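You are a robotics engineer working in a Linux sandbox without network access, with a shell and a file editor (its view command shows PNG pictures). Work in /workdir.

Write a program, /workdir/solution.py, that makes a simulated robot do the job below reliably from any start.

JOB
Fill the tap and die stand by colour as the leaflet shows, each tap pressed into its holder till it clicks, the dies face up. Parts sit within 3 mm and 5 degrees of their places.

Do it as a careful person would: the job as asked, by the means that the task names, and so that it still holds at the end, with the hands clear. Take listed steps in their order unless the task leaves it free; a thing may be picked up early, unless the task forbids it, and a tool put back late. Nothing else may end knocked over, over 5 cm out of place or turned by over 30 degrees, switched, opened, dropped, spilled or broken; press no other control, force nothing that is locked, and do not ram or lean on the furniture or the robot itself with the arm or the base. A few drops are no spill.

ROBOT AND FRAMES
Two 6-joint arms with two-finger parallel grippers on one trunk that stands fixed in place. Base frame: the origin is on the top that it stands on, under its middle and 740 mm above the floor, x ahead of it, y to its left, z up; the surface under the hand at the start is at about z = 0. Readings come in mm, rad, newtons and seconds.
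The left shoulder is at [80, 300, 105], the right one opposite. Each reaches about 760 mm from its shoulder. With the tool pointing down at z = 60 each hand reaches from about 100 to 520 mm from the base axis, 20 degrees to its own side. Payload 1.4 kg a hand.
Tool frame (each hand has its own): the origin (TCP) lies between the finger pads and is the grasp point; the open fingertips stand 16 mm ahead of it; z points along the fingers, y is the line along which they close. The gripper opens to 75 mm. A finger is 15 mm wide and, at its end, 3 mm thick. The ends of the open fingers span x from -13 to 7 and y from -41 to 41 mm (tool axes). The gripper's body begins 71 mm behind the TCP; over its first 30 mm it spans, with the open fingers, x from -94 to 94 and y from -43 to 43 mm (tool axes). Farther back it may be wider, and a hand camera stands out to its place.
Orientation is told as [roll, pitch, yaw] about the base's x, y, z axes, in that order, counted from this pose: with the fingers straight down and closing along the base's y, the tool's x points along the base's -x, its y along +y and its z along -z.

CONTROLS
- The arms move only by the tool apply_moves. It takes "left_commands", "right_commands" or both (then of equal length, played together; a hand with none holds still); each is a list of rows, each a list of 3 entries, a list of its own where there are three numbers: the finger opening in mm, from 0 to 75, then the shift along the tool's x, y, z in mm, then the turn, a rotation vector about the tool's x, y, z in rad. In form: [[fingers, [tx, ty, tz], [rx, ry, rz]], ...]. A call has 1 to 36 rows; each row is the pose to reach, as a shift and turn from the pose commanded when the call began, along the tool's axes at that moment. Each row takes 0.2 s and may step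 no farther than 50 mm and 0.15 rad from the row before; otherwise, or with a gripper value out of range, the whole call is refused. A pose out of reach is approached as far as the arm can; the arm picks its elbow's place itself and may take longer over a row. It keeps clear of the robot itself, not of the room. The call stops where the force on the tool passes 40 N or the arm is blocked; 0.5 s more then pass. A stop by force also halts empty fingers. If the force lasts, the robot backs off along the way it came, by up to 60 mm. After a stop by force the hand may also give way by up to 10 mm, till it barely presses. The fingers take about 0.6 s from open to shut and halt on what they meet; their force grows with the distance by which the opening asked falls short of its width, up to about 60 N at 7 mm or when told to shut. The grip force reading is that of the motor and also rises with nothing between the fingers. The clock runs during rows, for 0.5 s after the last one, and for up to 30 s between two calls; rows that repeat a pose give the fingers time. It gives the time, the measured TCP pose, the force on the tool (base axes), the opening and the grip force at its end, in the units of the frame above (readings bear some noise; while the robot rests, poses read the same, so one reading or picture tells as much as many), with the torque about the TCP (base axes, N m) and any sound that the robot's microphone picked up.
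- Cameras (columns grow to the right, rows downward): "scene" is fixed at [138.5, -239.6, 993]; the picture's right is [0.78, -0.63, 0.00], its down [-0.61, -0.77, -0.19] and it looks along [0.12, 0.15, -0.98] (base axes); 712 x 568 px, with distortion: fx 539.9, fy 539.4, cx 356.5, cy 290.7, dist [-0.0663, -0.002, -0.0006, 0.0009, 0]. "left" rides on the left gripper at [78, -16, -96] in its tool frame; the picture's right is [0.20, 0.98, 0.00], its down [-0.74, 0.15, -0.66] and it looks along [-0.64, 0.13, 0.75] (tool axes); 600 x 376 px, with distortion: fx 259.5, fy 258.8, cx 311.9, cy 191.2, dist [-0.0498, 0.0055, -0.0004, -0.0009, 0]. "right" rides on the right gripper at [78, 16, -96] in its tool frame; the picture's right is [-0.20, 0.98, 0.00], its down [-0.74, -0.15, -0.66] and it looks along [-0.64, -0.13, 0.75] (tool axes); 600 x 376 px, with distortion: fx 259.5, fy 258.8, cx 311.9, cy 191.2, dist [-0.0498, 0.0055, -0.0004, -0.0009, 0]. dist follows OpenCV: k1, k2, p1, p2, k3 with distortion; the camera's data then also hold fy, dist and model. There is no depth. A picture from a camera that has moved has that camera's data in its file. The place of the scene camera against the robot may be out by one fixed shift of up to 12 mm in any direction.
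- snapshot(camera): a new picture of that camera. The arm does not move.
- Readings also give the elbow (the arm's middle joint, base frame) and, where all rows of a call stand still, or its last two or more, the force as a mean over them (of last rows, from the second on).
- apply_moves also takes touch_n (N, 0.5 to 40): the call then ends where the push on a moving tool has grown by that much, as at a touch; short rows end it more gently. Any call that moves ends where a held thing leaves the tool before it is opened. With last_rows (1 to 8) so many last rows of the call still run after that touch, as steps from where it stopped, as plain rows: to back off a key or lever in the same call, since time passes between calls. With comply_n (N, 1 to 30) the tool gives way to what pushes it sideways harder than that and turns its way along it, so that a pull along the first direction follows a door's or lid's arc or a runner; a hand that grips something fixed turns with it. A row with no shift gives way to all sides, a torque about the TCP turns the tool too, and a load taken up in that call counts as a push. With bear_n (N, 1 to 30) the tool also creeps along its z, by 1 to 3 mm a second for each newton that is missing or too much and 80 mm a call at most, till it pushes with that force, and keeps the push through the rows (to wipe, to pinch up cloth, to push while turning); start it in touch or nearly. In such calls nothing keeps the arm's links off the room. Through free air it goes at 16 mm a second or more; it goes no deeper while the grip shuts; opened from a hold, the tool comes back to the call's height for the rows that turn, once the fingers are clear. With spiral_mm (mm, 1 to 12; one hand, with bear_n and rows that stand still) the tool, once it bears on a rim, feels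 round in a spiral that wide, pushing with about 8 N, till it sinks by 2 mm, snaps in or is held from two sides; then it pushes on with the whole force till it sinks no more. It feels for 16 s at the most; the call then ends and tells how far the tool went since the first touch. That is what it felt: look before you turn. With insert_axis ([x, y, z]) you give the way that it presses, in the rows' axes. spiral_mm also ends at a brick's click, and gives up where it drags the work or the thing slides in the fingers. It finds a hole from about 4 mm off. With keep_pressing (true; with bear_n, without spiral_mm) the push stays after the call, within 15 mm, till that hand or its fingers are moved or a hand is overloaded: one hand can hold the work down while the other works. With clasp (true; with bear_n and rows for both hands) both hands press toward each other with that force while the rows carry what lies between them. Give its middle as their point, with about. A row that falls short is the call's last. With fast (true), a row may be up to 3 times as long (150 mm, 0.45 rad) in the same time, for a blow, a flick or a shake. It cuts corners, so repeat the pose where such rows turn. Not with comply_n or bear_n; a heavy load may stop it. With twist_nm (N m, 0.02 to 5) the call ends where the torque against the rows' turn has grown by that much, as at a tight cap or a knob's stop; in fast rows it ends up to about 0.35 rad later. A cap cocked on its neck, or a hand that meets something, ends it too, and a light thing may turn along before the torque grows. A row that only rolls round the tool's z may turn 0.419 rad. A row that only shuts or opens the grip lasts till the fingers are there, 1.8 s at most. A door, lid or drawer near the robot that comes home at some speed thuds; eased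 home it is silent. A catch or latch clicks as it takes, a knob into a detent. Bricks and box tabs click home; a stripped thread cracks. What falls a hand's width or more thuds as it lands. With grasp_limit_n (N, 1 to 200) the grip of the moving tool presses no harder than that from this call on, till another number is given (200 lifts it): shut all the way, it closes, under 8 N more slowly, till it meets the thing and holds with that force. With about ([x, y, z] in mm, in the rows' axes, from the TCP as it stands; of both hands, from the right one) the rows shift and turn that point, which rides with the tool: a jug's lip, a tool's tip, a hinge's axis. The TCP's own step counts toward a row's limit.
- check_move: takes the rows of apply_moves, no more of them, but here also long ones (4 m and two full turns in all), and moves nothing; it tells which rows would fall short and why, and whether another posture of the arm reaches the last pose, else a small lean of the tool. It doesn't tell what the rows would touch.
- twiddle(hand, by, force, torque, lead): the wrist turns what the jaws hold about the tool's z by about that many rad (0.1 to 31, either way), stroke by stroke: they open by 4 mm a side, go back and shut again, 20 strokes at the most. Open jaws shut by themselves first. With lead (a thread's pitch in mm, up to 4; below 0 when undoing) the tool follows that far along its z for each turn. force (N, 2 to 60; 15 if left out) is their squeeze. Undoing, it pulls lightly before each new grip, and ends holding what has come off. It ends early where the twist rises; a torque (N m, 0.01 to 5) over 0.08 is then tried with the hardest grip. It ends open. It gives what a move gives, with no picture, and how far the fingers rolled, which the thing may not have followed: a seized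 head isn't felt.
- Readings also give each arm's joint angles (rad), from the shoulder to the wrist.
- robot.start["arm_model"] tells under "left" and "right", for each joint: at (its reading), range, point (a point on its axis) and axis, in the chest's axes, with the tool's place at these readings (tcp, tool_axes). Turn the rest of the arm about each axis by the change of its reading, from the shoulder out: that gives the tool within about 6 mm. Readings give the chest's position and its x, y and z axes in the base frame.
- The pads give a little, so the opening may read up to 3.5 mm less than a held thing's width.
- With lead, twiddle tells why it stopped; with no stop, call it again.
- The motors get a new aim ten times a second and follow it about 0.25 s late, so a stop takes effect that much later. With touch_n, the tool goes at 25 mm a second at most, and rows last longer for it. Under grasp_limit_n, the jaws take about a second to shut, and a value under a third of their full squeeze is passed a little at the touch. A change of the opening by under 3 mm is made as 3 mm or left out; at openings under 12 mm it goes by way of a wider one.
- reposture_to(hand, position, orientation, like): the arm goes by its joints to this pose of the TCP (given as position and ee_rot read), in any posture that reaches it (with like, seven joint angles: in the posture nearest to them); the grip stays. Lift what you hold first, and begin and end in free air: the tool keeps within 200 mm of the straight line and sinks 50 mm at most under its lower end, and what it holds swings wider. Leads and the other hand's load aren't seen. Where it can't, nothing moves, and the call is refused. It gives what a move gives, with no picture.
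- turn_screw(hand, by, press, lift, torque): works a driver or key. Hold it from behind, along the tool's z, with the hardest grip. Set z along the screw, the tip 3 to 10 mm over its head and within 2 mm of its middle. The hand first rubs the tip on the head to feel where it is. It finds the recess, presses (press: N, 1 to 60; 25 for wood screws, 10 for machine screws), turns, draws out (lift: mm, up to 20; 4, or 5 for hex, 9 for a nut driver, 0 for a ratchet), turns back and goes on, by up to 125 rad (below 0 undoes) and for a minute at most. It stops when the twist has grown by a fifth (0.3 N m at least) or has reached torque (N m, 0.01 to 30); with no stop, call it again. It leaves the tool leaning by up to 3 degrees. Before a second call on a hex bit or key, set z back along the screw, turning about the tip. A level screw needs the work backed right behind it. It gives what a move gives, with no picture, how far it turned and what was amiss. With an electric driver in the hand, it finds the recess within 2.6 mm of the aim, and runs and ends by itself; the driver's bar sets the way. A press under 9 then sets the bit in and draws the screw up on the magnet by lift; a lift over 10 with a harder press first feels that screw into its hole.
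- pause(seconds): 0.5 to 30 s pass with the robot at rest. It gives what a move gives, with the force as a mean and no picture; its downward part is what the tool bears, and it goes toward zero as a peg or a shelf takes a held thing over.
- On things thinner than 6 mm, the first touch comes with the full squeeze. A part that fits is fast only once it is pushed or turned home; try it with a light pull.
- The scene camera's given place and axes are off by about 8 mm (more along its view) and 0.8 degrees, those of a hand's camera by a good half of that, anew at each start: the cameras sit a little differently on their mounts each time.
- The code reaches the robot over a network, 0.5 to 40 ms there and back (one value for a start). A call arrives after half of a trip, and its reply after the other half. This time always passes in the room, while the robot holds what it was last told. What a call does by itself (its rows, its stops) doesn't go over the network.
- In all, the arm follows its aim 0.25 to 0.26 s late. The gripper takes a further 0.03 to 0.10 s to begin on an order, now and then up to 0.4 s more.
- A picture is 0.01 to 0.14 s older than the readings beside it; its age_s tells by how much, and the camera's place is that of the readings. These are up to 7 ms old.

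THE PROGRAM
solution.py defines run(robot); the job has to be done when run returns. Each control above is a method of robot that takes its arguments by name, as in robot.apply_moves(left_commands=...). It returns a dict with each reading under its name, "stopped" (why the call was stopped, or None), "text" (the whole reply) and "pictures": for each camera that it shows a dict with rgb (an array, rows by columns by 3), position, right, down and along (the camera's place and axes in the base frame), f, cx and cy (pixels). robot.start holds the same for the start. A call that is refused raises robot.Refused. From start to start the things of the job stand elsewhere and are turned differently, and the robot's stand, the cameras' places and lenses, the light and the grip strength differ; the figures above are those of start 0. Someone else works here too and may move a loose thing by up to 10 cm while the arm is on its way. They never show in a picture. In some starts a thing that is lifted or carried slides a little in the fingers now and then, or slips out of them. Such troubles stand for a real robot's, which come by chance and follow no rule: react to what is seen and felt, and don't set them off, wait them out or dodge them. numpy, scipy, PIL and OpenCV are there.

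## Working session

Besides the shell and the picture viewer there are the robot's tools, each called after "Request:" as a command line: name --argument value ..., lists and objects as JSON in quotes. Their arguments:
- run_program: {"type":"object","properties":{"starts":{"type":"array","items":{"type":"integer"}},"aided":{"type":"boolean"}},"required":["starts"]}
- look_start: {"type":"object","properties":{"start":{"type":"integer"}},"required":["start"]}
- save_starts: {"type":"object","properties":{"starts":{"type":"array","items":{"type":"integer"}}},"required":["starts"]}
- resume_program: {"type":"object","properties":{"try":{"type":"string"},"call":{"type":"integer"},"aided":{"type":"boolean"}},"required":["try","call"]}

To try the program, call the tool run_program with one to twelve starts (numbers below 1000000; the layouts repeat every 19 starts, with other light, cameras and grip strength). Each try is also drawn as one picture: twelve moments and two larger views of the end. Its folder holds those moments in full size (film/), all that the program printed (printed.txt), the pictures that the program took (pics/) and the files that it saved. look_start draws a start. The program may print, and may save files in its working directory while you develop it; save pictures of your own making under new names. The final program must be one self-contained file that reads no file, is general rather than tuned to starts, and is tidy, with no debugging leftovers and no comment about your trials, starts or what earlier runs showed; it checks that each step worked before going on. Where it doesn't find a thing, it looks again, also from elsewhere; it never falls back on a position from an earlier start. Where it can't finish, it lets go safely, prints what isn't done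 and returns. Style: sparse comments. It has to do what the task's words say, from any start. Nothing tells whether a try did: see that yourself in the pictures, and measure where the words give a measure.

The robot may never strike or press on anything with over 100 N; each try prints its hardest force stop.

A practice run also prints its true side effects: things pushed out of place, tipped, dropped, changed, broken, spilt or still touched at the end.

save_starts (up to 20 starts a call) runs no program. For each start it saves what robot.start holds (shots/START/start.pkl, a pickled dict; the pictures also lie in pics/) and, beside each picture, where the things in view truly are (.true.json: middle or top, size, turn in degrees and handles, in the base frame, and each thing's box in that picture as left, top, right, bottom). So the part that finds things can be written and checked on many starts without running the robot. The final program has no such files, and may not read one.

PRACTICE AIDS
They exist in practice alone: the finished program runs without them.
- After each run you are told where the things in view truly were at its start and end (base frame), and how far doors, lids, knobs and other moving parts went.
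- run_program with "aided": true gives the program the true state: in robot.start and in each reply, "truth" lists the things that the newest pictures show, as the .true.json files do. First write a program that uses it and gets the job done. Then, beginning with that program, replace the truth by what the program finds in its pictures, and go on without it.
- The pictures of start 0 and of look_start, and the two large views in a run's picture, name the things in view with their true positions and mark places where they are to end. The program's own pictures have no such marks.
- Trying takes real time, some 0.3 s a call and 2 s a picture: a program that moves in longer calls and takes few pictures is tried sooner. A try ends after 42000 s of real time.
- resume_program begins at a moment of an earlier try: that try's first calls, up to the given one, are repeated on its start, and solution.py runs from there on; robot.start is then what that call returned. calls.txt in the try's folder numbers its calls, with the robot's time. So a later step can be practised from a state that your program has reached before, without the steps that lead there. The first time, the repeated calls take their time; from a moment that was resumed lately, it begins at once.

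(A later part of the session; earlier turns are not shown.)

Request:
run_program --starts '[716,717,718,719,720,721,722,723,724,725,726,727]'

```text
start 716: the program ran to its end; ended at 1105 s after 947 calls; force stops 0; side effects: none; picture: runs/067_start716/film.png
truly, at the start (base frame, mm): yellow tap holder middle [334.0, -374.0, 23.0], turned 25.0 degrees; yellow banded die middle [526.0, 75.0, 6.0], turned -61.0 degrees; red tap holder middle [484.0, -220.0, 23.0], turned 6.0 degrees; red banded die middle [372.0, 81.0, 7.0], turned -126.0 degrees; green tap holder middle [245.0, -314.0, 23.0], turned 23.0 degrees; green banded die middle [448.0, 78.0, 9.0], turned -88.0 degrees; blue tap holder middle [492.0, -365.0, 23.0], turned -115.0 degrees; blue banded die middle [163.0, -25.0, 11.0], turned 43.0 degrees; yellow ringed tap middle [383.0, 9.0, 49.0], turned -89.0 degrees; red ringed tap middle [253.0, 8.0, 54.0], turned -89.0 degrees; green ringed tap middle [448.0, 10.0, 61.0], turned -89.0 degrees; blue ringed tap middle [318.0, 8.0, 64.0], turned -89.0 degrees; knurled nut middle [357.0, 338.0, 86.0], turned -90.0 degrees; pipe guide middle [357.0, 383.0, 77.0], turned -90.0 degrees; die head cover middle [357.0, 383.0, 71.0], turned -90.0 degrees; chaser middle [333.0, 359.0, 45.0], turned -135.0 degrees
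truly, at the end (base frame, mm): yellow tap holder middle [406.0, -100.0, 29.0], turned 113.0 degrees; yellow banded die middle [347.0, -100.0, 27.0], turned -66.0 degrees; red tap holder middle [407.0, -165.0, 29.0], turned -14.0 degrees; red banded die middle [347.0, -165.0, 29.0], turned 173.0 degrees; green tap holder middle [407.0, -232.0, 29.0], turned -45.0 degrees; green banded die middle [346.0, -232.0, 31.0], turned -51.0 degrees; blue tap holder middle [407.0, -304.0, 29.0], turned -107.0 degrees; blue banded die middle [347.0, -304.0, 33.0], turned 7.0 degrees; yellow ringed tap middle [406.0, -100.0, 72.0], turned -91.0 degrees; red ringed tap middle [407.0, -165.0, 77.0], turned -156.0 degrees; green ringed tap middle [407.0, -232.0, 84.0], turned -116.0 degrees; blue ringed tap middle [407.0, -304.0, 87.0], turned -143.0 degrees; knurled nut middle [357.0, 338.0, 86.0], turned -90.0 degrees; pipe guide middle [357.0, 383.0, 77.0], turned -90.0 degrees; chaser middle [333.0, 359.0, 45.0], turned -135.0 degrees; die head cover middle [357.0, 383.0, 71.0], turned -90.0 degrees
All dies, holders and taps are in place.

start 717: the program ran to its end; ended at 641 s after 579 calls; force stops 0; side effects: none; picture: runs/067_start717/film.png
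truly, at the start (base frame, mm): yellow tap holder middle [428.0, -390.0, 23.0], turned -25.0 degrees; yellow banded die middle [496.0, 104.0, 6.0], turned -132.0 degrees; red tap holder middle [513.0, -453.0, 23.0], turned -42.0 degrees; red banded die middle [230.0, 89.0, 7.0], turned -36.0 degrees; green tap holder middle [238.0, -251.0, 23.0], turned -147.0 degrees; green banded die middle [430.0, 82.0, 9.0], turned -103.0 degrees; blue tap holder middle [265.0, -404.0, 23.0], turned 118.0 degrees; blue banded die middle [108.0, 27.0, 11.0], turned -20.0 degrees; yellow ringed tap middle [437.0, 9.0, 49.0], turned -89.0 degrees; red ringed tap middle [307.0, 7.0, 54.0], turned -89.0 degrees; green ringed tap middle [502.0, 9.0, 61.0], turned -89.0 degrees; blue ringed tap middle [372.0, 8.0, 64.0], turned -89.0 degrees; knurled nut middle [357.0, 338.0, 86.0], turned -90.0 degrees; chaser middle [381.0, 359.0, 45.0], turned -45.0 degrees; pipe guide middle [357.0, 383.0, 77.0], turned -90.0 degrees; die head cover middle [357.0, 383.0, 71.0], turned -90.0 degrees
truly, at the end (base frame, mm): yellow tap holder middle [407.0, -100.0, 29.0], turned 32.0 degrees; yellow banded die middle [347.0, -100.0, 27.0], turned -175.0 degrees; red tap holder middle [407.0, -165.0, 29.0], turned 83.0 degrees; red banded die middle [347.0, -165.0, 29.0], turned -77.0 degrees; green tap holder middle [407.0, -232.0, 29.0], turned -116.0 degrees; green banded die middle [347.0, -232.0, 31.0], turned -161.0 degrees; blue tap holder middle [407.0, -304.0, 29.0], turned -155.0 degrees; blue banded die middle [347.0, -304.0, 33.0], turned -41.0 degrees; yellow ringed tap middle [407.0, -100.0, 72.0], turned -87.0 degrees; red ringed tap middle [407.0, -165.0, 77.0], turned -143.0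 degrees; green ringed tap middle [407.0, -232.0, 84.0], turned -112.0 degrees; blue ringed tap middle [407.0, -304.0, 87.0], turned -135.0 degrees; knurled nut middle [357.0, 338.0, 86.0], turned -90.0 degrees; pipe guide middle [357.0, 383.0, 77.0], turned -90.0 degrees; die head cover middle [357.0, 383.0, 71.0], turned -90.0 degrees; knurled nut middle [357.0, 428.0, 86.0], turned -90.0 degrees
All dies, holders and taps are in place.

start 718: the program ran to its end; ended at 678 s after 668 calls; force stops 0; side effects: none; picture: runs/067_start718/film.png
truly, at the start (base frame, mm): yellow tap holder middle [163.0, -246.0, 23.0], turned -96.0 degrees; yellow banded die middle [466.0, 190.0, 6.0], turned 85.0 degrees; red tap holder middle [437.0, -343.0, 23.0], turned 8.0 degrees; red banded die middle [280.0, 145.0, 7.0], turned -102.0 degrees; green tap holder middle [279.0, -352.0, 23.0], turned -157.0 degrees; green banded die middle [383.0, 155.0, 9.0], turned -84.0 degrees; blue tap holder middle [431.0, -265.0, 23.0], turned -86.0 degrees; blue banded die middle [44.0, 110.0, 11.0], turned 98.0 degrees; yellow ringed tap middle [323.0, 63.0, 49.0], turned -94.0 degrees; red ringed tap middle [193.0, 72.0, 54.0], turned -94.0 degrees; green ringed tap middle [388.0, 59.0, 61.0], turned -94.0 degrees; blue ringed tap middle [258.0, 68.0, 64.0], turned -94.0 degrees; knurled nut middle [307.0, 388.0, 86.0], turned -90.0 degrees; scrap tray middle [307.0, 261.0, 15.0], turned -90.0 degrees; chaser middle [331.0, 409.0, 45.0], turned -45.0 degrees; pipe guide middle [307.0, 433.0, 77.0], turned -90.0 degrees
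truly, at the end (base frame, mm): yellow tap holder middle [357.0, -50.0, 29.0], turned -149.0 degrees; yellow banded die middle [297.0, -50.0, 27.0], turned 91.0 degrees; red tap holder middle [357.0, -115.0, 29.0], turned 62.0 degrees; red banded die middle [297.0, -115.0, 29.0], turned -43.0 degrees; green tap holder middle [357.0, -182.0, 29.0], turned 169.0 degrees; green banded die middle [297.0, -182.0, 31.0], turned 174.0 degrees; blue tap holder middle [357.0, -254.0, 29.0], turned -70.0 degrees; blue banded die middle [297.0, -254.0, 33.0], turned 99.0 degrees; yellow ringed tap middle [357.0, -50.0, 72.0], turned -113.0 degrees; red ringed tap middle [357.0, -115.0, 77.0], turned -134.0 degrees; green ringed tap middle [357.0, -182.0, 84.0], turned -121.0 degrees; blue ringed tap middle [357.0, -254.0, 87.0], turned -147.0 degrees; knurled nut middle [307.0, 388.0, 86.0], turned -90.0 degrees; pipe guide middle [307.0, 433.0, 77.0], turned -90.0 degrees; die head cover middle [307.0, 433.0, 71.0], turned -90.0 degrees; chaser middle [331.0, 409.0, 45.0], turned -45.0 degrees
All dies, holders and taps are in place.

start 719: the program ran to its end; ended at 653 s after 581 calls; force stops 0; side effects: none; picture: runs/067_start719/film.png
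truly, at the start (base frame, mm): yellow tap holder middle [238.0, -354.0, 23.0], turned -124.0 degrees; yellow banded die middle [492.0, 187.0, 6.0], turned 35.0 degrees; red tap holder middle [561.0, -396.0, 23.0], turned -4.0 degrees; green tap holder middle [228.0, -181.0, 23.0], turned -46.0 degrees; green banded die middle [426.0, 86.0, 9.0], turned 55.0 degrees; blue tap holder middle [484.0, -243.0, 23.0], turned 114.0 degrees; blue banded die middle [113.0, 54.0, 11.0], turned -170.0 degrees; yellow ringed tap middle [368.0, -8.0, 49.0], turned -95.0 degrees; red ringed tap middle [239.0, 3.0, 54.0], turned -95.0 degrees; green ringed tap middle [433.0, -14.0, 61.0], turned -95.0 degrees; blue ringed tap middle [304.0, -3.0, 64.0], turned -95.0 degrees; knurled nut middle [357.0, 338.0, 86.0], turned -90.0 degrees; pipe guide middle [357.0, 383.0, 77.0], turned -90.0 degrees; die head cover middle [357.0, 383.0, 71.0], turned -90.0 degrees; chaser middle [381.0, 407.0, 45.0], turned 45.0 degrees; scrap tray middle [357.0, 211.0, 15.0], turned -90.0 degrees
truly, at the end (base frame, mm): yellow tap holder middle [407.0, -100.0, 29.0], turned -63.0 degrees; yellow banded die middle [347.0, -100.0, 27.0], turned -17.0 degrees; red tap holder middle [407.0, -165.0, 29.0], turned 44.0 degrees; red banded die middle [347.0, -165.0, 29.0], turned -21.0 degrees; green tap holder middle [407.0, -232.0, 29.0], turned -96.0 degrees; green banded die middle [347.0, -232.0, 31.0], turned 70.0 degrees; blue tap holder middle [406.0, -304.0, 29.0], turned 114.0 degrees; blue banded die middle [347.0, -304.0, 33.0], turned 154.0 degrees; yellow ringed tap middle [407.0, -100.0, 72.0], turned -86.0 degrees; red ringed tap middle [407.0, -165.0, 77.0], turned -148.0 degrees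; green ringed tap middle [407.0, -232.0, 84.0], turned -120.0 degrees; blue ringed tap middle [406.0, -304.0, 87.0], turned -148.0 degrees; knurled nut middle [357.0, 338.0, 86.0], turned -90.0 degrees; pipe guide middle [357.0, 383.0, 77.0], turned -90.0 degrees; die head cover middle [357.0, 383.0, 71.0], turned -90.0 degrees; scrap tray middle [357.0, 211.0, 15.0], turned -90.0 degrees
All dies, holders and taps are in place.

start 720: the program ran to its end; ended at 816 s after 738 calls; force stops 0; side effects: none; picture: runs/067_start720/film.png
truly, at the start (base frame, mm): yellow tap holder middle [344.0, -419.0, 23.0], turned -1.0 degrees; yellow banded die middle [663.0, 6.0, 6.0], turned -27.0 degrees; red tap holder middle [493.0, -341.0, 23.0], turned 150.0 degrees; red banded die middle [346.0, 85.0, 7.0], turned -70.0 degrees; green tap holder middle [207.0, -247.0, 23.0], turned 82.0 degrees; green banded die middle [540.0, 35.0, 9.0], turned -71.0 degrees; blue tap holder middle [486.0, -436.0, 23.0], turned 61.0 degrees; blue banded die middle [154.0, 183.0, 11.0], turned 77.0 degrees; yellow ringed tap middle [321.0, 1.0, 49.0], turned -83.0 degrees; red ringed tap middle [192.0, -16.0, 54.0], turned -83.0 degrees; green ringed tap middle [385.0, 9.0, 61.0], turned -83.0 degrees; blue ringed tap middle [256.0, -8.0, 64.0], turned -83.0 degrees; knurled nut middle [357.0, 338.0, 86.0], turned -90.0 degrees; pipe guide middle [357.0, 383.0, 77.0], turned -90.0 degrees; die head cover middle [357.0, 383.0, 71.0], turned -90.0 degrees; chaser middle [381.0, 407.0, 45.0], turned 45.0 degrees
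truly, at the end (base frame, mm): yellow tap holder middle [407.0, -101.0, 29.0], turned -45.0 degrees; yellow banded die middle [347.0, -100.0, 27.0], turned -76.0 degrees; red tap holder middle [407.0, -165.0, 29.0], turned 116.0 degrees; red banded die middle [347.0, -165.0, 29.0], turned -62.0 degrees; green tap holder middle [407.0, -232.0, 29.0], turned 72.0 degrees; green banded die middle [347.0, -232.0, 31.0], turned -141.0 degrees; blue tap holder middle [407.0, -304.0, 29.0], turned 161.0 degrees; blue banded die middle [347.0, -304.0, 33.0], turned 35.0 degrees; yellow ringed tap middle [407.0, -101.0, 72.0], turned -90.0 degrees; red ringed tap middle [407.0, -165.0, 77.0], turned -154.0 degrees; green ringed tap middle [407.0, -232.0, 84.0], turned -113.0 degrees; blue ringed tap middle [407.0, -304.0, 87.0], turned -140.0 degrees; knurled nut middle [357.0, 338.0, 86.0], turned -90.0 degrees; pipe guide middle [357.0, 383.0, 77.0], turned -90.0 degrees; die head cover middle [357.0, 383.0, 71.0], turned -90.0 degrees; scrap tray middle [357.0, 211.0, 15.0], turned -90.0 degrees
All dies, holders and taps are in place.

start 721: the program ran to its end; ended at 893 s after 859 calls; force stops 0; side effects: none; picture: runs/067_start721/film.png
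truly, at the start (base frame, mm): yellow tap holder middle [468.0, -377.0, 23.0], turned -54.0 degrees; yellow banded die middle [569.0, 30.0, 6.0], turned -23.0 degrees; red tap holder middle [526.0, -246.0, 23.0], turned -111.0 degrees; red banded die middle [333.0, 94.0, 7.0], turned -91.0 degrees; green tap holder middle [210.0, -144.0, 23.0], turned 149.0 degrees; green banded die middle [432.0, 94.0, 9.0], turned 100.0 degrees; blue tap holder middle [380.0, -418.0, 23.0], turned -110.0 degrees; blue banded die middle [230.0, 126.0, 11.0], turned 152.0 degrees; yellow ringed tap middle [361.0, 13.0, 49.0], turned -83.0 degrees; red ringed tap middle [232.0, -4.0, 54.0], turned -83.0 degrees; green ringed tap middle [426.0, 21.0, 61.0], turned -83.0 degrees; blue ringed tap middle [297.0, 4.0, 64.0], turned -83.0 degrees; knurled nut middle [357.0, 338.0, 86.0], turned -90.0 degrees; pipe guide middle [357.0, 383.0, 77.0], turned -90.0 degrees; die head cover middle [357.0, 383.0, 71.0], turned -90.0 degrees; chaser middle [333.0, 359.0, 45.0], turned -135.0 degrees
truly, at the end (base frame, mm): yellow tap holder middle [407.0, -100.0, 29.0], turned -12.0 degrees; yellow banded die middle [347.0, -100.0, 27.0], turned -110.0 degrees; red tap holder middle [407.0, -165.0, 29.0], turned -148.0 degrees; red banded die middle [346.0, -165.0, 29.0], turned -98.0 degrees; green tap holder middle [407.0, -232.0, 29.0], turned 77.0 degrees; green banded die middle [346.0, -232.0, 31.0], turned -12.0 degrees; blue tap holder middle [407.0, -304.0, 29.0], turned -138.0 degrees; blue banded die middle [347.0, -304.0, 33.0], turned 130.0 degrees; yellow ringed tap middle [407.0, -100.0, 72.0], turned -87.0 degrees; red ringed tap middle [407.0, -165.0, 77.0], turned -147.0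 degrees; green ringed tap middle [407.0, -232.0, 84.0], turned -112.0 degrees; blue ringed tap middle [407.0, -304.0, 87.0], turned -137.0 degrees; knurled nut middle [357.0, 338.0, 86.0], turned -90.0 degrees; pipe guide middle [357.0, 383.0, 77.0], turned -90.0 degrees; chaser middle [333.0, 359.0, 45.0], turned -135.0 degrees; die head cover middle [357.0, 383.0, 71.0], turned -90.0 degrees
All dies, holders and taps are in place.

start 722: the program ran to its end; ended at 666 s after 650 calls; force stops 0; side effects: none; picture: runs/067_start722/film.png
truly, at the start (base frame, mm): yellow tap holder middle [290.0, -361.0, 23.0], turned 132.0 degrees; yellow banded die middle [612.0, 63.0, 6.0], turned -15.0 degrees; red tap holder middle [514.0, -192.0, 23.0], turned -66.0 degrees; green tap holder middle [177.0, -210.0, 23.0], turned 175.0 degrees; green banded die middle [418.0, 154.0, 9.0], turned 21.0 degrees; blue tap holder middle [508.0, -326.0, 23.0], turned -82.0 degrees; blue banded die middle [186.0, 59.0, 11.0], turned -77.0 degrees; yellow ringed tap middle [393.0, 54.0, 49.0], turned -82.0 degrees; red ringed tap middle [264.0, 36.0, 54.0], turned -82.0 degrees; green ringed tap middle [457.0, 63.0, 61.0], turned -82.0 degrees; blue ringed tap middle [329.0, 45.0, 64.0], turned -82.0 degrees; knurled nut middle [357.0, 388.0, 86.0], turned -90.0 degrees; scrap tray middle [357.0, 261.0, 15.0], turned -90.0 degrees; chaser middle [333.0, 409.0, 45.0], turned -135.0 degrees; pipe guide middle [357.0, 433.0, 77.0], turned -90.0 degrees; die head cover middle [357.0, 433.0, 71.0], turned -90.0 degrees
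truly, at the end (base frame, mm): yellow tap holder middle [407.0, -50.0, 29.0], turned 159.0 degrees; yellow banded die middle [347.0, -50.0, 27.0], turned -64.0 degrees; red tap holder middle [407.0, -115.0, 29.0], turned -28.0 degrees; red banded die middle [347.0, -115.0, 29.0], turned -127.0 degrees; green tap holder middle [407.0, -182.0, 29.0], turned 142.0 degrees; green banded die middle [347.0, -182.0, 31.0], turned -74.0 degrees; blue tap holder middle [407.0, -254.0, 29.0], turned -71.0 degrees; blue banded die middle [347.0, -254.0, 33.0], turned 114.0 degrees; yellow ringed tap middle [407.0, -50.0, 72.0], turned -82.0 degrees; red ringed tap middle [407.0, -115.0, 77.0], turned -136.0 degrees; green ringed tap middle [407.0, -182.0, 84.0], turned -105.0 degrees; blue ringed tap middle [407.0, -254.0, 87.0], turned -126.0 degrees; scrap tray middle [357.0, 261.0, 15.0], turned -90.0 degrees; draining block middle [361.0, 50.0, 14.0], turned -82.0 degrees; die head leaflet middle [666.0, 378.0, 133.0], turned -90.0 degrees; tap set leaflet middle [667.0, -207.0, 133.0], turned -93.0 degrees
All dies, holders and taps are in place.

start 723: the program ran to its end; ended at 754 s after 774 calls; force stops 0; side effects: none; picture: runs/067_start723/film.png
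truly, at the start (base frame, mm): yellow tap holder middle [257.0, -346.0, 23.0], turned -69.0 degrees; yellow banded die middle [472.0, 208.0, 6.0], turned 40.0 degrees; red tap holder middle [416.0, -304.0, 23.0], turned 95.0 degrees; red banded die middle [298.0, 153.0, 7.0], turned -95.0 degrees; green tap holder middle [148.0, -312.0, 23.0], turned 107.0 degrees; green banded die middle [403.0, 138.0, 9.0], turned -86.0 degrees; blue tap holder middle [331.0, -356.0, 23.0], turned 104.0 degrees; blue banded die middle [31.0, 103.0, 11.0], turned 172.0 degrees; yellow ringed tap middle [310.0, 60.0, 49.0], turned -94.0 degrees; red ringed tap middle [180.0, 69.0, 54.0], turned -94.0 degrees; green ringed tap middle [374.0, 56.0, 61.0], turned -94.0 degrees; blue ringed tap middle [245.0, 64.0, 64.0], turned -94.0 degrees; knurled nut middle [307.0, 388.0, 86.0], turned -90.0 degrees; scrap tray middle [307.0, 261.0, 15.0], turned -90.0 degrees; chaser middle [331.0, 409.0, 45.0], turned -45.0 degrees; pipe guide middle [307.0, 433.0, 77.0], turned -90.0 degrees
truly, at the end (base frame, mm): yellow tap holder middle [357.0, -50.0, 29.0], turned -29.0 degrees; yellow banded die middle [297.0, -50.0, 27.0], turned 69.0 degrees; red tap holder middle [357.0, -115.0, 29.0], turned 65.0 degrees; red banded die middle [297.0, -115.0, 29.0], turned -100.0 degrees; green tap holder middle [357.0, -182.0, 29.0], turned 108.0 degrees; green banded die middle [297.0, -182.0, 31.0], turned 158.0 degrees; blue tap holder middle [357.0, -254.0, 29.0], turned 88.0 degrees; blue banded die middle [297.0, -255.0, 33.0], turned -162.0 degrees; yellow ringed tap middle [357.0, -50.0, 72.0], turned -136.0 degrees; red ringed tap middle [357.0, -115.0, 77.0], turned -146.0 degrees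; green ringed tap middle [357.0, -182.0, 84.0], turned -125.0 degrees; blue ringed tap middle [357.0, -254.0, 87.0], turned -147.0 degrees; knurled nut middle [307.0, 388.0, 86.0], turned -90.0 degrees; pipe guide middle [307.0, 433.0, 77.0], turned -90.0 degrees; chaser middle [283.0, 409.0, 45.0], turned -135.0 degrees; die head cover middle [307.0, 433.0, 71.0], turned -90.0 degrees
All dies, holders and taps are in place.

start 724: the program ran to its end; ended at 727 s after 655 calls; force stops 0; side effects: none; picture: runs/067_start724/film.png
truly, at the start (base frame, mm): yellow tap holder middle [243.0, -413.0, 23.0], turned 104.0 degrees; yellow banded die middle [461.0, 80.0, 6.0], turned -82.0 degrees; red tap holder middle [478.0, -398.0, 23.0], turned -26.0 degrees; red banded die middle [246.0, 52.0, 7.0], turned 148.0 degrees; green tap holder middle [236.0, -310.0, 23.0], turned 146.0 degrees; green banded die middle [372.0, 80.0, 9.0], turned -99.0 degrees; blue tap holder middle [364.0, -434.0, 23.0], turned -112.0 degrees; blue banded die middle [99.0, 34.0, 11.0], turned -168.0 degrees; yellow ringed tap middle [453.0, -3.0, 49.0], turned -96.0 degrees; red ringed tap middle [324.0, 10.0, 54.0], turned -96.0 degrees; green ringed tap middle [518.0, -9.0, 61.0], turned -96.0 degrees; blue ringed tap middle [389.0, 4.0, 64.0], turned -96.0 degrees; knurled nut middle [357.0, 338.0, 86.0], turned -90.0 degrees; pipe guide middle [357.0, 383.0, 77.0], turned -90.0 degrees; die head cover middle [357.0, 383.0, 71.0], turned -90.0 degrees; chaser middle [333.0, 359.0, 45.0], turned -135.0 degrees
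truly, at the end (base frame, mm): yellow tap holder middle [406.0, -100.0, 29.0], turned -138.0 degrees; yellow banded die middle [347.0, -100.0, 27.0], turned -108.0 degrees; red tap holder middle [407.0, -165.0, 29.0], turned 44.0 degrees; red banded die middle [347.0, -165.0, 29.0], turned 111.0 degrees; green tap holder middle [407.0, -232.0, 29.0], turned 124.0 degrees; green banded die middle [347.0, -232.0, 31.0], turned -72.0 degrees; blue tap holder middle [406.0, -304.0, 29.0], turned -69.0 degrees; blue banded die middle [348.0, -304.0, 33.0], turned 170.0 degrees; yellow ringed tap middle [406.0, -100.0, 72.0], turned -90.0 degrees; red ringed tap middle [407.0, -165.0, 77.0], turned -147.0 degrees; green ringed tap middle [407.0, -232.0, 84.0], turned -115.0 degrees; blue ringed tap middle [406.0, -304.0, 87.0], turned -139.0 degrees; knurled nut middle [357.0, 338.0, 86.0], turned -90.0 degrees; pipe guide middle [357.0, 383.0, 77.0], turned -90.0 degrees; chaser middle [333.0, 359.0, 45.0], turned -135.0 degrees; die head cover middle [357.0, 383.0, 71.0], turned -90.0 degrees
All dies, holders and taps are in place.

start 725: the program ran to its end; ended at 657 s after 639 calls; force stops 0; side effects: none; picture: runs/067_start725/film.png
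truly, at the start (base frame, mm): yellow tap holder middle [211.0, -413.0, 23.0], turned -51.0 degrees; yellow banded die middle [512.0, 96.0, 6.0], turned -19.0 degrees; red tap holder middle [483.0, -348.0, 23.0], turned 45.0 degrees; red banded die middle [242.0, 71.0, 7.0], turned 180.0 degrees; green tap holder middle [202.0, -289.0, 23.0], turned 158.0 degrees; green banded die middle [366.0, 77.0, 9.0], turned 39.0 degrees; blue tap holder middle [349.0, -415.0, 23.0], turned -140.0 degrees; blue banded die middle [212.0, 182.0, 11.0], turned -172.0 degrees; yellow ringed tap middle [402.0, 6.0, 49.0], turned -90.0 degrees; red ringed tap middle [272.0, 6.0, 54.0], turned -90.0 degrees; green ringed tap middle [467.0, 6.0, 61.0], turned -90.0 degrees; blue ringed tap middle [337.0, 6.0, 64.0], turned -90.0 degrees; knurled nut middle [357.0, 338.0, 86.0], turned -90.0 degrees; pipe guide middle [357.0, 383.0, 77.0], turned -90.0 degrees; die head cover middle [357.0, 383.0, 71.0], turned -90.0 degrees; chaser middle [381.0, 407.0, 45.0], turned 45.0 degrees
truly, at the end (base frame, mm): yellow tap holder middle [407.0, -100.0, 29.0], turned -115.0 degrees; yellow banded die middle [347.0, -100.0, 27.0], turned -26.0 degrees; red tap holder middle [407.0, -165.0, 29.0], turned 86.0 degrees; red banded die middle [348.0, -165.0, 29.0], turned 129.0 degrees; green tap holder middle [407.0, -232.0, 29.0], turned 153.0 degrees; green banded die middle [347.0, -232.0, 31.0], turned -17.0 degrees; blue tap holder middle [407.0, -304.0, 29.0], turned -167.0 degrees; blue banded die middle [347.0, -304.0, 33.0], turned 66.0 degrees; yellow ringed tap middle [407.0, -100.0, 72.0], turned -90.0 degrees; red ringed tap middle [407.0, -165.0, 77.0], turned -150.0 degrees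; green ringed tap middle [407.0, -232.0, 84.0], turned -114.0 degrees; blue ringed tap middle [407.0, -304.0, 87.0], turned -138.0 degrees; knurled nut middle [357.0, 338.0, 86.0], turned -90.0 degrees; pipe guide middle [357.0, 383.0, 77.0], turned -90.0 degrees; die head cover middle [357.0, 383.0, 71.0], turned -90.0 degrees; scrap tray middle [357.0, 211.0, 15.0], turned -90.0 degrees
All dies, holders and taps are in place.

start 726: the program ran to its end; ended at 657 s after 642 calls; force stops 0; side effects: none; picture: runs/067_start726/film.png
truly, at the start (base frame, mm): yellow tap holder middle [348.0, -346.0, 23.0], turned 85.0 degrees; yellow banded die middle [475.0, 206.0, 6.0], turned -50.0 degrees; red tap holder middle [584.0, -370.0, 23.0], turned 114.0 degrees; red banded die middle [252.0, 82.0, 7.0], turned -82.0 degrees; green tap holder middle [192.0, -276.0, 23.0], turned -133.0 degrees; green banded die middle [419.0, 140.0, 9.0], turned -90.0 degrees; blue tap holder middle [275.0, -386.0, 23.0], turned -150.0 degrees; blue banded die middle [175.0, -10.0, 11.0], turned -58.0 degrees; yellow ringed tap middle [448.0, 65.0, 49.0], turned -94.0 degrees; red ringed tap middle [318.0, 74.0, 54.0], turned -94.0 degrees; green ringed tap middle [513.0, 61.0, 61.0], turned -94.0 degrees; blue ringed tap middle [383.0, 70.0, 64.0], turned -94.0 degrees; knurled nut middle [357.0, 388.0, 86.0], turned -90.0 degrees; scrap tray middle [357.0, 261.0, 15.0], turned -90.0 degrees; chaser middle [333.0, 409.0, 45.0], turned -135.0 degrees; pipe guide middle [357.0, 433.0, 77.0], turned -90.0 degrees
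truly, at the end (base frame, mm): yellow tap holder middle [407.0, -50.0, 29.0], turned 109.0 degrees; yellow banded die middle [347.0, -50.0, 27.0], turned -99.0 degrees; red tap holder middle [407.0, -115.0, 29.0], turned 155.0 degrees; red banded die middle [347.0, -115.0, 29.0], turned 164.0 degrees; green tap holder middle [406.0, -182.0, 29.0], turned -136.0 degrees; green banded die middle [347.0, -182.0, 31.0], turned -56.0 degrees; blue tap holder middle [407.0, -254.0, 29.0], turned -83.0 degrees; blue banded die middle [347.0, -254.0, 33.0], turned -120.0 degrees; yellow ringed tap middle [407.0, -50.0, 72.0], turned -108.0 degrees; red ringed tap middle [407.0, -115.0, 77.0], turned -132.0 degrees; green ringed tap middle [406.0, -182.0, 84.0], turned -102.0 degrees; blue ringed tap middle [407.0, -254.0, 87.0], turned -138.0 degrees; knurled nut middle [357.0, 388.0, 86.0], turned -90.0 degrees; die head cover middle [357.0, 433.0, 71.0], turned -90.0 degrees; scrap tray middle [357.0, 261.0, 15.0], turned -90.0 degrees; draining block middle [416.0, 68.0, 14.0], turned -94.0 degrees
All dies, holders and taps are in place.

start 727: the program ran to its end; ended at 698 s after 683 calls; force stops 0; side effects: none; picture: runs/067_start727/film.png
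truly, at the start (base frame, mm): yellow tap holder middle [261.0, -342.0, 23.0], turned -32.0 degrees; yellow banded die middle [344.0, 129.0, 6.0], turned 179.0 degrees; red tap holder middle [534.0, -350.0, 23.0], turned -96.0 degrees; red banded die middle [242.0, 164.0, 7.0], turned -47.0 degrees; green tap holder middle [204.0, -206.0, 23.0], turned -134.0 degrees; green banded die middle [443.0, 147.0, 9.0], turned -93.0 degrees; blue tap holder middle [449.0, -358.0, 23.0], turned 75.0 degrees; blue banded die middle [126.0, 177.0, 11.0], turned -51.0 degrees; yellow ringed tap middle [400.0, 66.0, 49.0], turned -91.0 degrees; red ringed tap middle [270.0, 68.0, 54.0], turned -91.0 degrees; green ringed tap middle [465.0, 65.0, 61.0], turned -91.0 degrees; blue ringed tap middle [335.0, 67.0, 64.0], turned -91.0 degrees; knurled nut middle [357.0, 388.0, 86.0], turned -90.0 degrees; scrap tray middle [357.0, 261.0, 15.0], turned -90.0 degrees; chaser middle [381.0, 409.0, 45.0], turned -45.0 degrees; chaser middle [333.0, 409.0, 45.0], turned -135.0 degrees
truly, at the end (base frame, mm): yellow tap holder middle [407.0, -50.0, 29.0], turned -18.0 degrees; yellow banded die middle [348.0, -50.0, 27.0], turned -4.0 degrees; red tap holder middle [407.0, -115.0, 29.0], turned -49.0 degrees; red banded die middle [347.0, -115.0, 29.0], turned -41.0 degrees; green tap holder middle [407.0, -182.0, 29.0], turned -173.0 degrees; green banded die middle [347.0, -182.0, 31.0], turned 173.0 degrees; blue tap holder middle [407.0, -254.0, 29.0], turned 79.0 degrees; blue banded die middle [347.0, -254.0, 33.0], turned -65.0 degrees; yellow ringed tap middle [407.0, -50.0, 72.0], turned -88.0 degrees; red ringed tap middle [407.0, -115.0, 77.0], turned -135.0 degrees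; green ringed tap middle [407.0, -182.0, 84.0], turned -115.0 degrees; blue ringed tap middle [407.0, -254.0, 87.0], turned -138.0 degrees; knurled nut middle [357.0, 388.0, 86.0], turned -90.0 degrees; pipe guide middle [357.0, 433.0, 77.0], turned -90.0 degrees; die head cover middle [357.0, 433.0, 71.0], turned -90.0 degrees; knurled nut middle [357.0, 478.0, 86.0], turned -90.0 degrees
All dies, holders and taps are in place.
```

```bash
cd /workdir && cat dev/ends.py; cat dev/late.py; cat dev/pp.py; cat dev/drops.py | head -30; ls runs/067_start716 runs/067_start716/film; ls runs/067_start716/pics | wc -l; python3 dev/ends.py 067
```

```text
import sys,cv2,glob,os,numpy as np
ims=[]
for d in sorted(sum((glob.glob('/workdir/runs/%s*'%a) for a in sys.argv[1:]),[])):
    fs=sorted(glob.glob(d+'/pics/*.png'),key=lambda f:int(os.path.basename(f).split('_')[0]))[-2:]
    for f in fs:
        im=np.ascontiguousarray(cv2.imread(f)[::-1,::-1][96:376,100:500])
        im=cv2.resize(im,(400,280))
        cv2.putText(im,d[-3:],(5,20),0,0.7,(0,255,255),2); ims.append(im)
while len(ims)%4: ims.append(ims[0]*0)
cv2.imwrite('/workdir/tmp/a.png',np.vstack([np.hstack(ims[i:i+4]) for i in range(0,len(ims),4)]))
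import sys,glob,os
for d in sorted(sum((glob.glob('/workdir/runs/%s*'%a) for a in sys.argv[1:]),[])):
    ns=sorted((int(os.path.basename(f).split('_')[0]),os.path.basename(f).split('_')[1][:-4]) for f in glob.glob(d+'/pics/*.png'))
    print(os.path.basename(d),'late scene:',[n for n,c in ns if c=='scene' and n>50][:6],'last:',[n for n,c in ns[-2:]])
import sys,cv2,glob,numpy as np
# scale cols run n n n ...
sc,cols,run=float(sys.argv[1]),int(sys.argv[2]),sys.argv[3]
ims=[]
for n in sys.argv[4:]:
    f=glob.glob('/workdir/runs/%s/pics/%03d_*.png'%(run,int(n)))[0]
    im=cv2.imread(f)
    if 'scene' in f: im=cv2.resize(im,(471,376)); im=np.pad(im,((0,0),(0,129),(0,0)))
    else: im=np.ascontiguousarray(im[::-1,::-1])
    cv2.putText(im,f.split('/')[-1][:-4],(5,20),0,0.7,(0,255,255),2); ims.append(cv2.resize(im,None,fx=sc,fy=sc,interpolation=cv2.INTER_AREA))
while len(ims)%cols: ims.append(ims[0]*0)
cv2.imwrite('/workdir/tmp/a.png',np.vstack([np.hstack(ims[i:i+cols]) for i in range(0,len(ims),cols)]))
import glob,re,sys
for f in sorted(glob.glob('/workdir/runs/%s*/notes.txt'%sys.argv[1])):
    L=open(f).read().split('\n'); print('==',f.split('/')[-2]); cur=None; ev={}; lasttrue={}
    for l in L:
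        m=re.match(r'\s*(\d+) (\w+) (die|holder|tap) (left|right) \(yaw (\S+) tilt (\S+)\) (\S+) \[(.*)\]',l)
        if m: cur=m[2]+' '+m[3]; ev.setdefault(cur,[]).append('%s:%s%s/%s c%s>%s'%(m[1],m[4][0],m[5],m[6],m[7],','.join(str(round(float(x))) for x in m[8].split())))
        m=re.match(r'\s*(\d+) DROP',l)
        if m: ev[cur].append('DROP@'+m[1])
        if 'left the tool' in l: ev[cur].append('SLIP')
        m=re.match(r'\s*(\d+) SNAG (.*)',l)
        if m and cur and not ev[cur][-1].startswith(('DROP','SLIP')): ev[cur].append('!'+m[2].replace('the ','')[:22])
        m=re.match(r'\s*(\d+)\s+found \[(.*)\] (\d+)',l)
        if m: pend='F%s(%s t%s)'%(m[1],','.join(str(round(float(x))) for x in m[2].split()),m[3]); fl=m[1]; ev.setdefault('?',[]).append(pend)
        m=re.match(r'\s*(\d+)\s+TRUE (\w+) (?:banded |tap |ringed )(\w+) \[(.*)\] tilt (\d+)',l)
        if m:
            k=m[2]+' '+m[3]; t='T(%s t%s)'%(m[4].replace('.0','').replace(' ',''),m[5])
            if ev.get('?'): ev.setdefault(k,[]).append(ev['?'].pop())
            if lasttrue.get(k)!=t: ev.setdefault(k,[]).append(t); lasttrue[k]=t
    for k,e in ev.items():
        if any(x.startswith(('DROP','SLIP')) for x in e) or k=='?' and e: print(' ',k+':',' '.join(e)[:int(sys.argv[2]) if len(sys.argv)>2 else 600])
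runs/067_start716:
calls.txt
film
film.png
pics
printed.txt
solution.py

runs/067_start716/film:
00_0s.png
01_29s.png
02_95s.png
03_137s.png
04_204s.png
05_324s.png
06_411s.png
07_531s.png
08_656s.png
09_793s.png
10_978s.png
11_1105s.png
452
```

View /workdir/tmp/a.png

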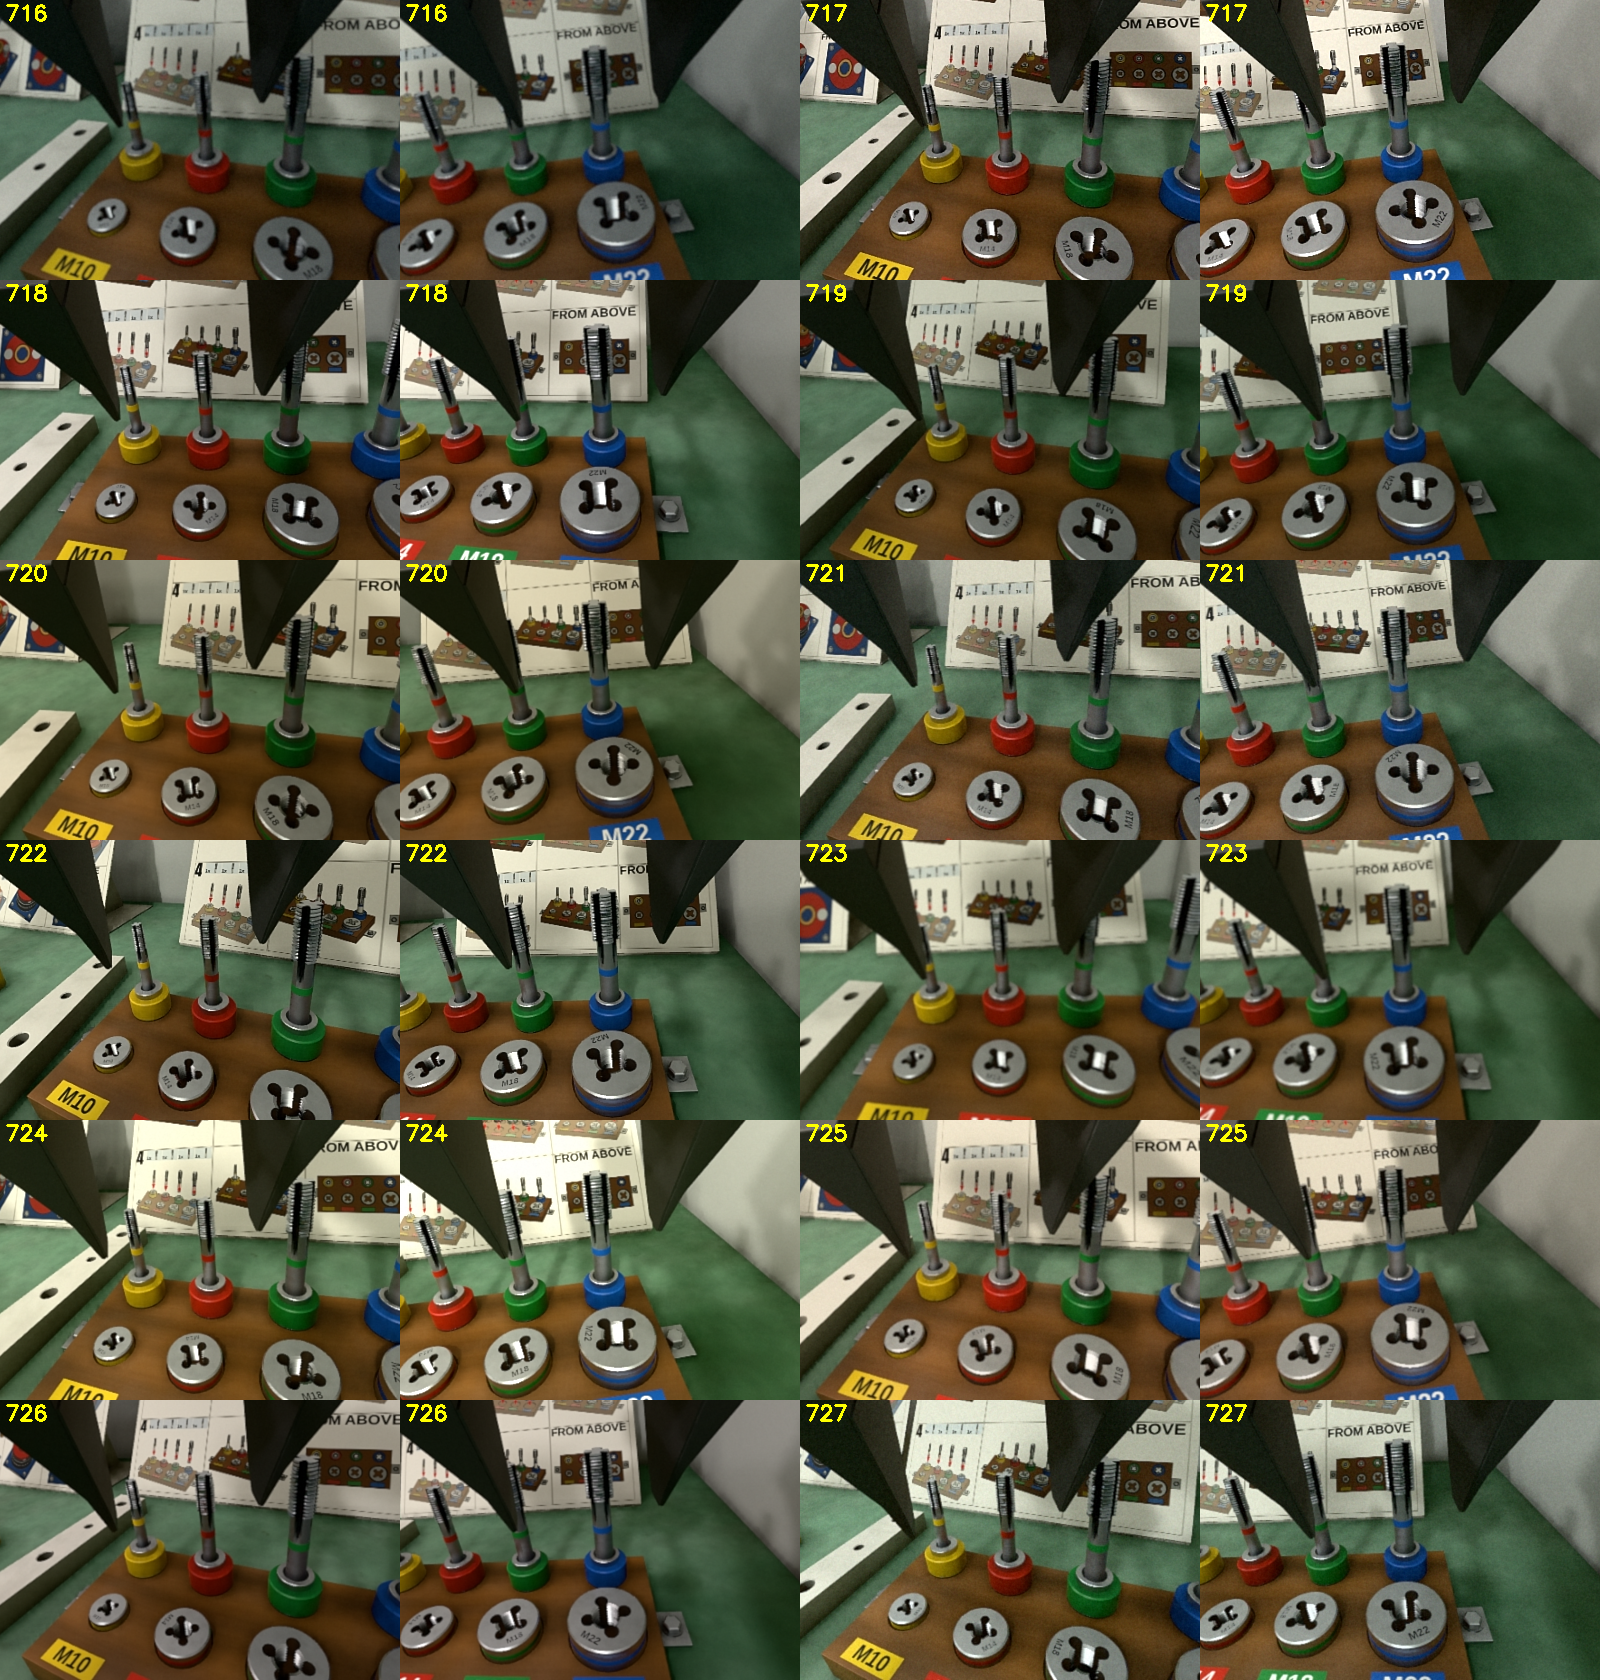

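```bash
cd /workdir && python3 dev/late.py 067; cat > dev/yel.py <<'EOF'
import sys,cv2,glob,os,numpy as np
pos={716:(107,215),717:(110,216),718:(116,218),719:(114,215),720:(110,217),721:(113,214),722:(112,212),723:(114,218),724:(113,220),725:(113,213),726:(108,210),727:(105,212)}
red={716:(187,232),717:(188,232),718:(199,227),719:(193,230),720:(190,233),721:(200,228),722:(186,237),723:(198,222),724:(193,237),725:(197,226),726:(183,232),727:(185,228)}
ims=[]
for k in pos:
    d='/workdir/runs/067_start%d'%k
    f=sorted(glob.glob(d+'/pics/*.png'),key=lambda f:int(os.path.basename(f).split('_')[0]))[-2]
    im=np.ascontiguousarray(cv2.imread(f)[::-1,::-1][96:376,100:500])
    for (x,y),h in ((pos[k],26),(red[k],34)):
        c=cv2.resize(im[y-h:y+h,x-h:x+h],(240,240),interpolation=cv2.INTER_CUBIC)
        c=np.clip(c.astype(float)*190/np.percentile(c,85),0,255).astype(np.uint8)
        cv2.putText(c,str(k),(5,20),0,0.7,(0,255,255),2); ims.append(c)
cv2.imwrite('/workdir/tmp/a.png',np.vstack([np.hstack(ims[i:i+6]) for i in range(0,len(ims),6)]))
EOF
python3 dev/yel.py
```

```text
067_start716 late scene: [357, 366, 377, 386, 396, 408] last: [987, 989]
067_start717 late scene: [] last: [616, 618]
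067_start718 late scene: [] last: [704, 706]
067_start719 late scene: [] last: [617, 619]
067_start720 late scene: [] last: [778, 780]
067_start721 late scene: [] last: [900, 902]
067_start722 late scene: [] last: [687, 689]
067_start723 late scene: [] last: [814, 816]
067_start724 late scene: [263, 293] last: [693, 696]
067_start725 late scene: [] last: [675, 678]
067_start726 late scene: [] last: [680, 682]
067_start727 late scene: [] last: [719, 721]
```

View /workdir/tmp/a.png

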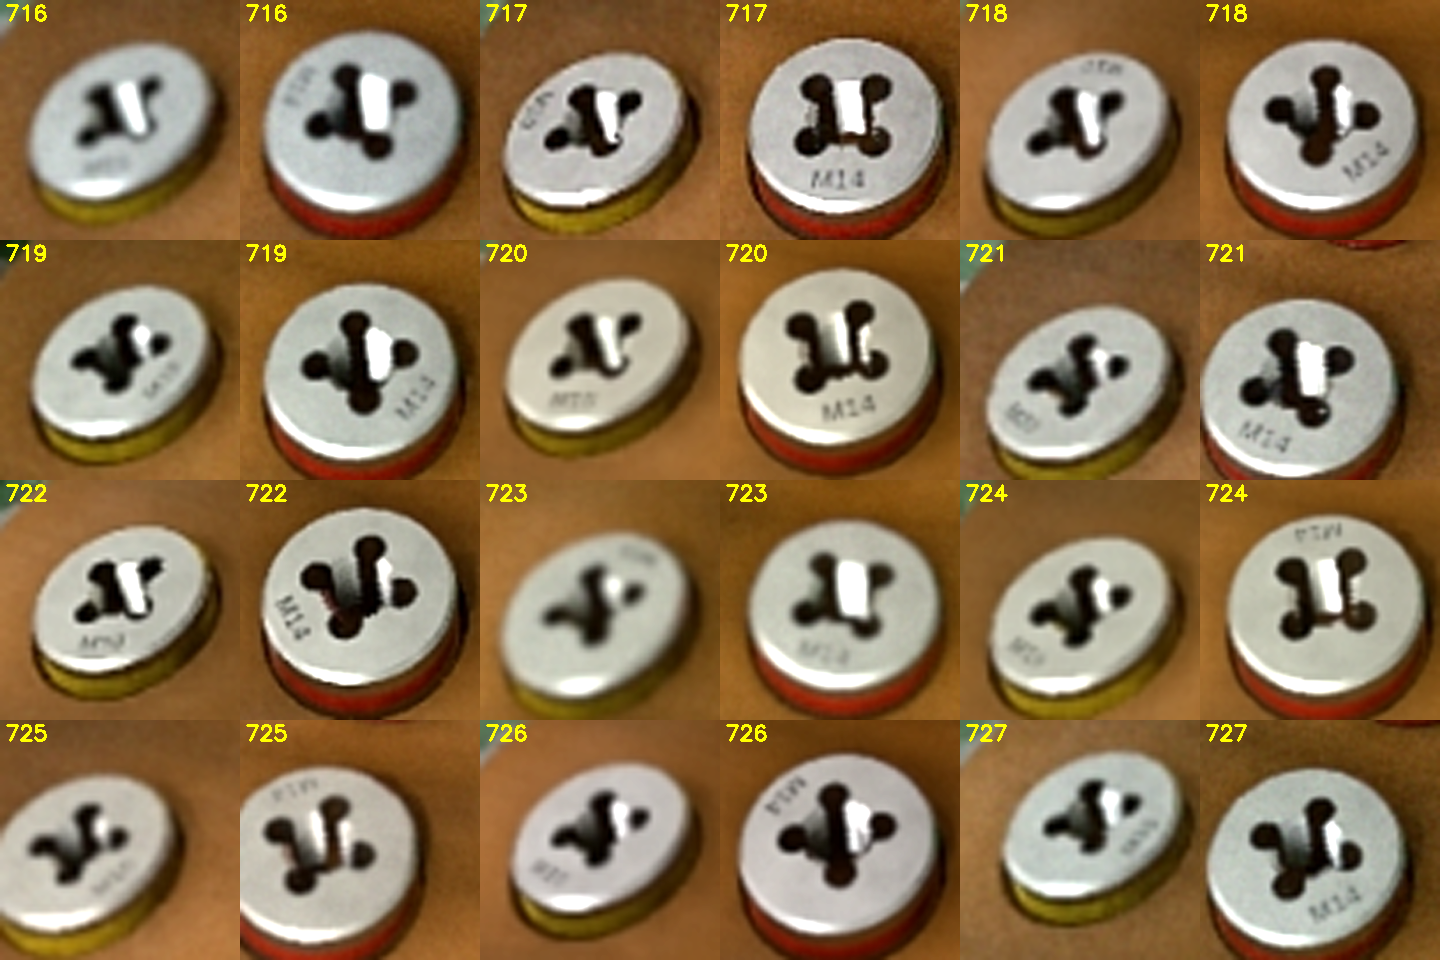

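```bash
cd /workdir && ls runs/067_start716/pics | grep png | awk -F_ '$1>=325 && $1<=520' | tr '\n' ' ' | sed 's/.png//g'; echo; ls runs/067_start724/pics | grep png | awk -F_ '$1>=235 && $1<=320' | tr '\n' ' '| sed 's/.png//g'
```

```text
329_right 343_right 345_right 347_right 350_right 353_right 355_right 357_scene 359_right 361_right 363_right 365_right 366_scene 369_right 372_left 376_right 377_scene 379_right 381_right 383_right 385_right 386_scene 389_left 391_left 393_left 395_left 396_scene 398_left 400_left 403_right 407_left 408_scene 410_left 413_left 415_left 416_scene 418_left 419_scene 421_left 423_left 424_scene 426_left 428_left 431_right 432_scene 434_right 436_right 438_right 439_scene 441_right 443_right 445_right 477_right 479_right 483_right 485_right 488_right 491_right 497_right 501_right 511_right 
242_right 244_right 250_right 253_right 256_right 258_right 262_left 263_scene 266_right 269_right 271_right 280_right 282_right 284_right 286_right 289_right 291_right 293_scene 295_right 297_right 300_right 308_right 310_right 312_right 314_right 317_right 
```

```bash
cd /workdir && python3 dev/pp.py 0.62 4 067_start716 329 343 345 347 350 353 355 357 359 361 363 365 441 443 445 477
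```

```text
(no output)
```

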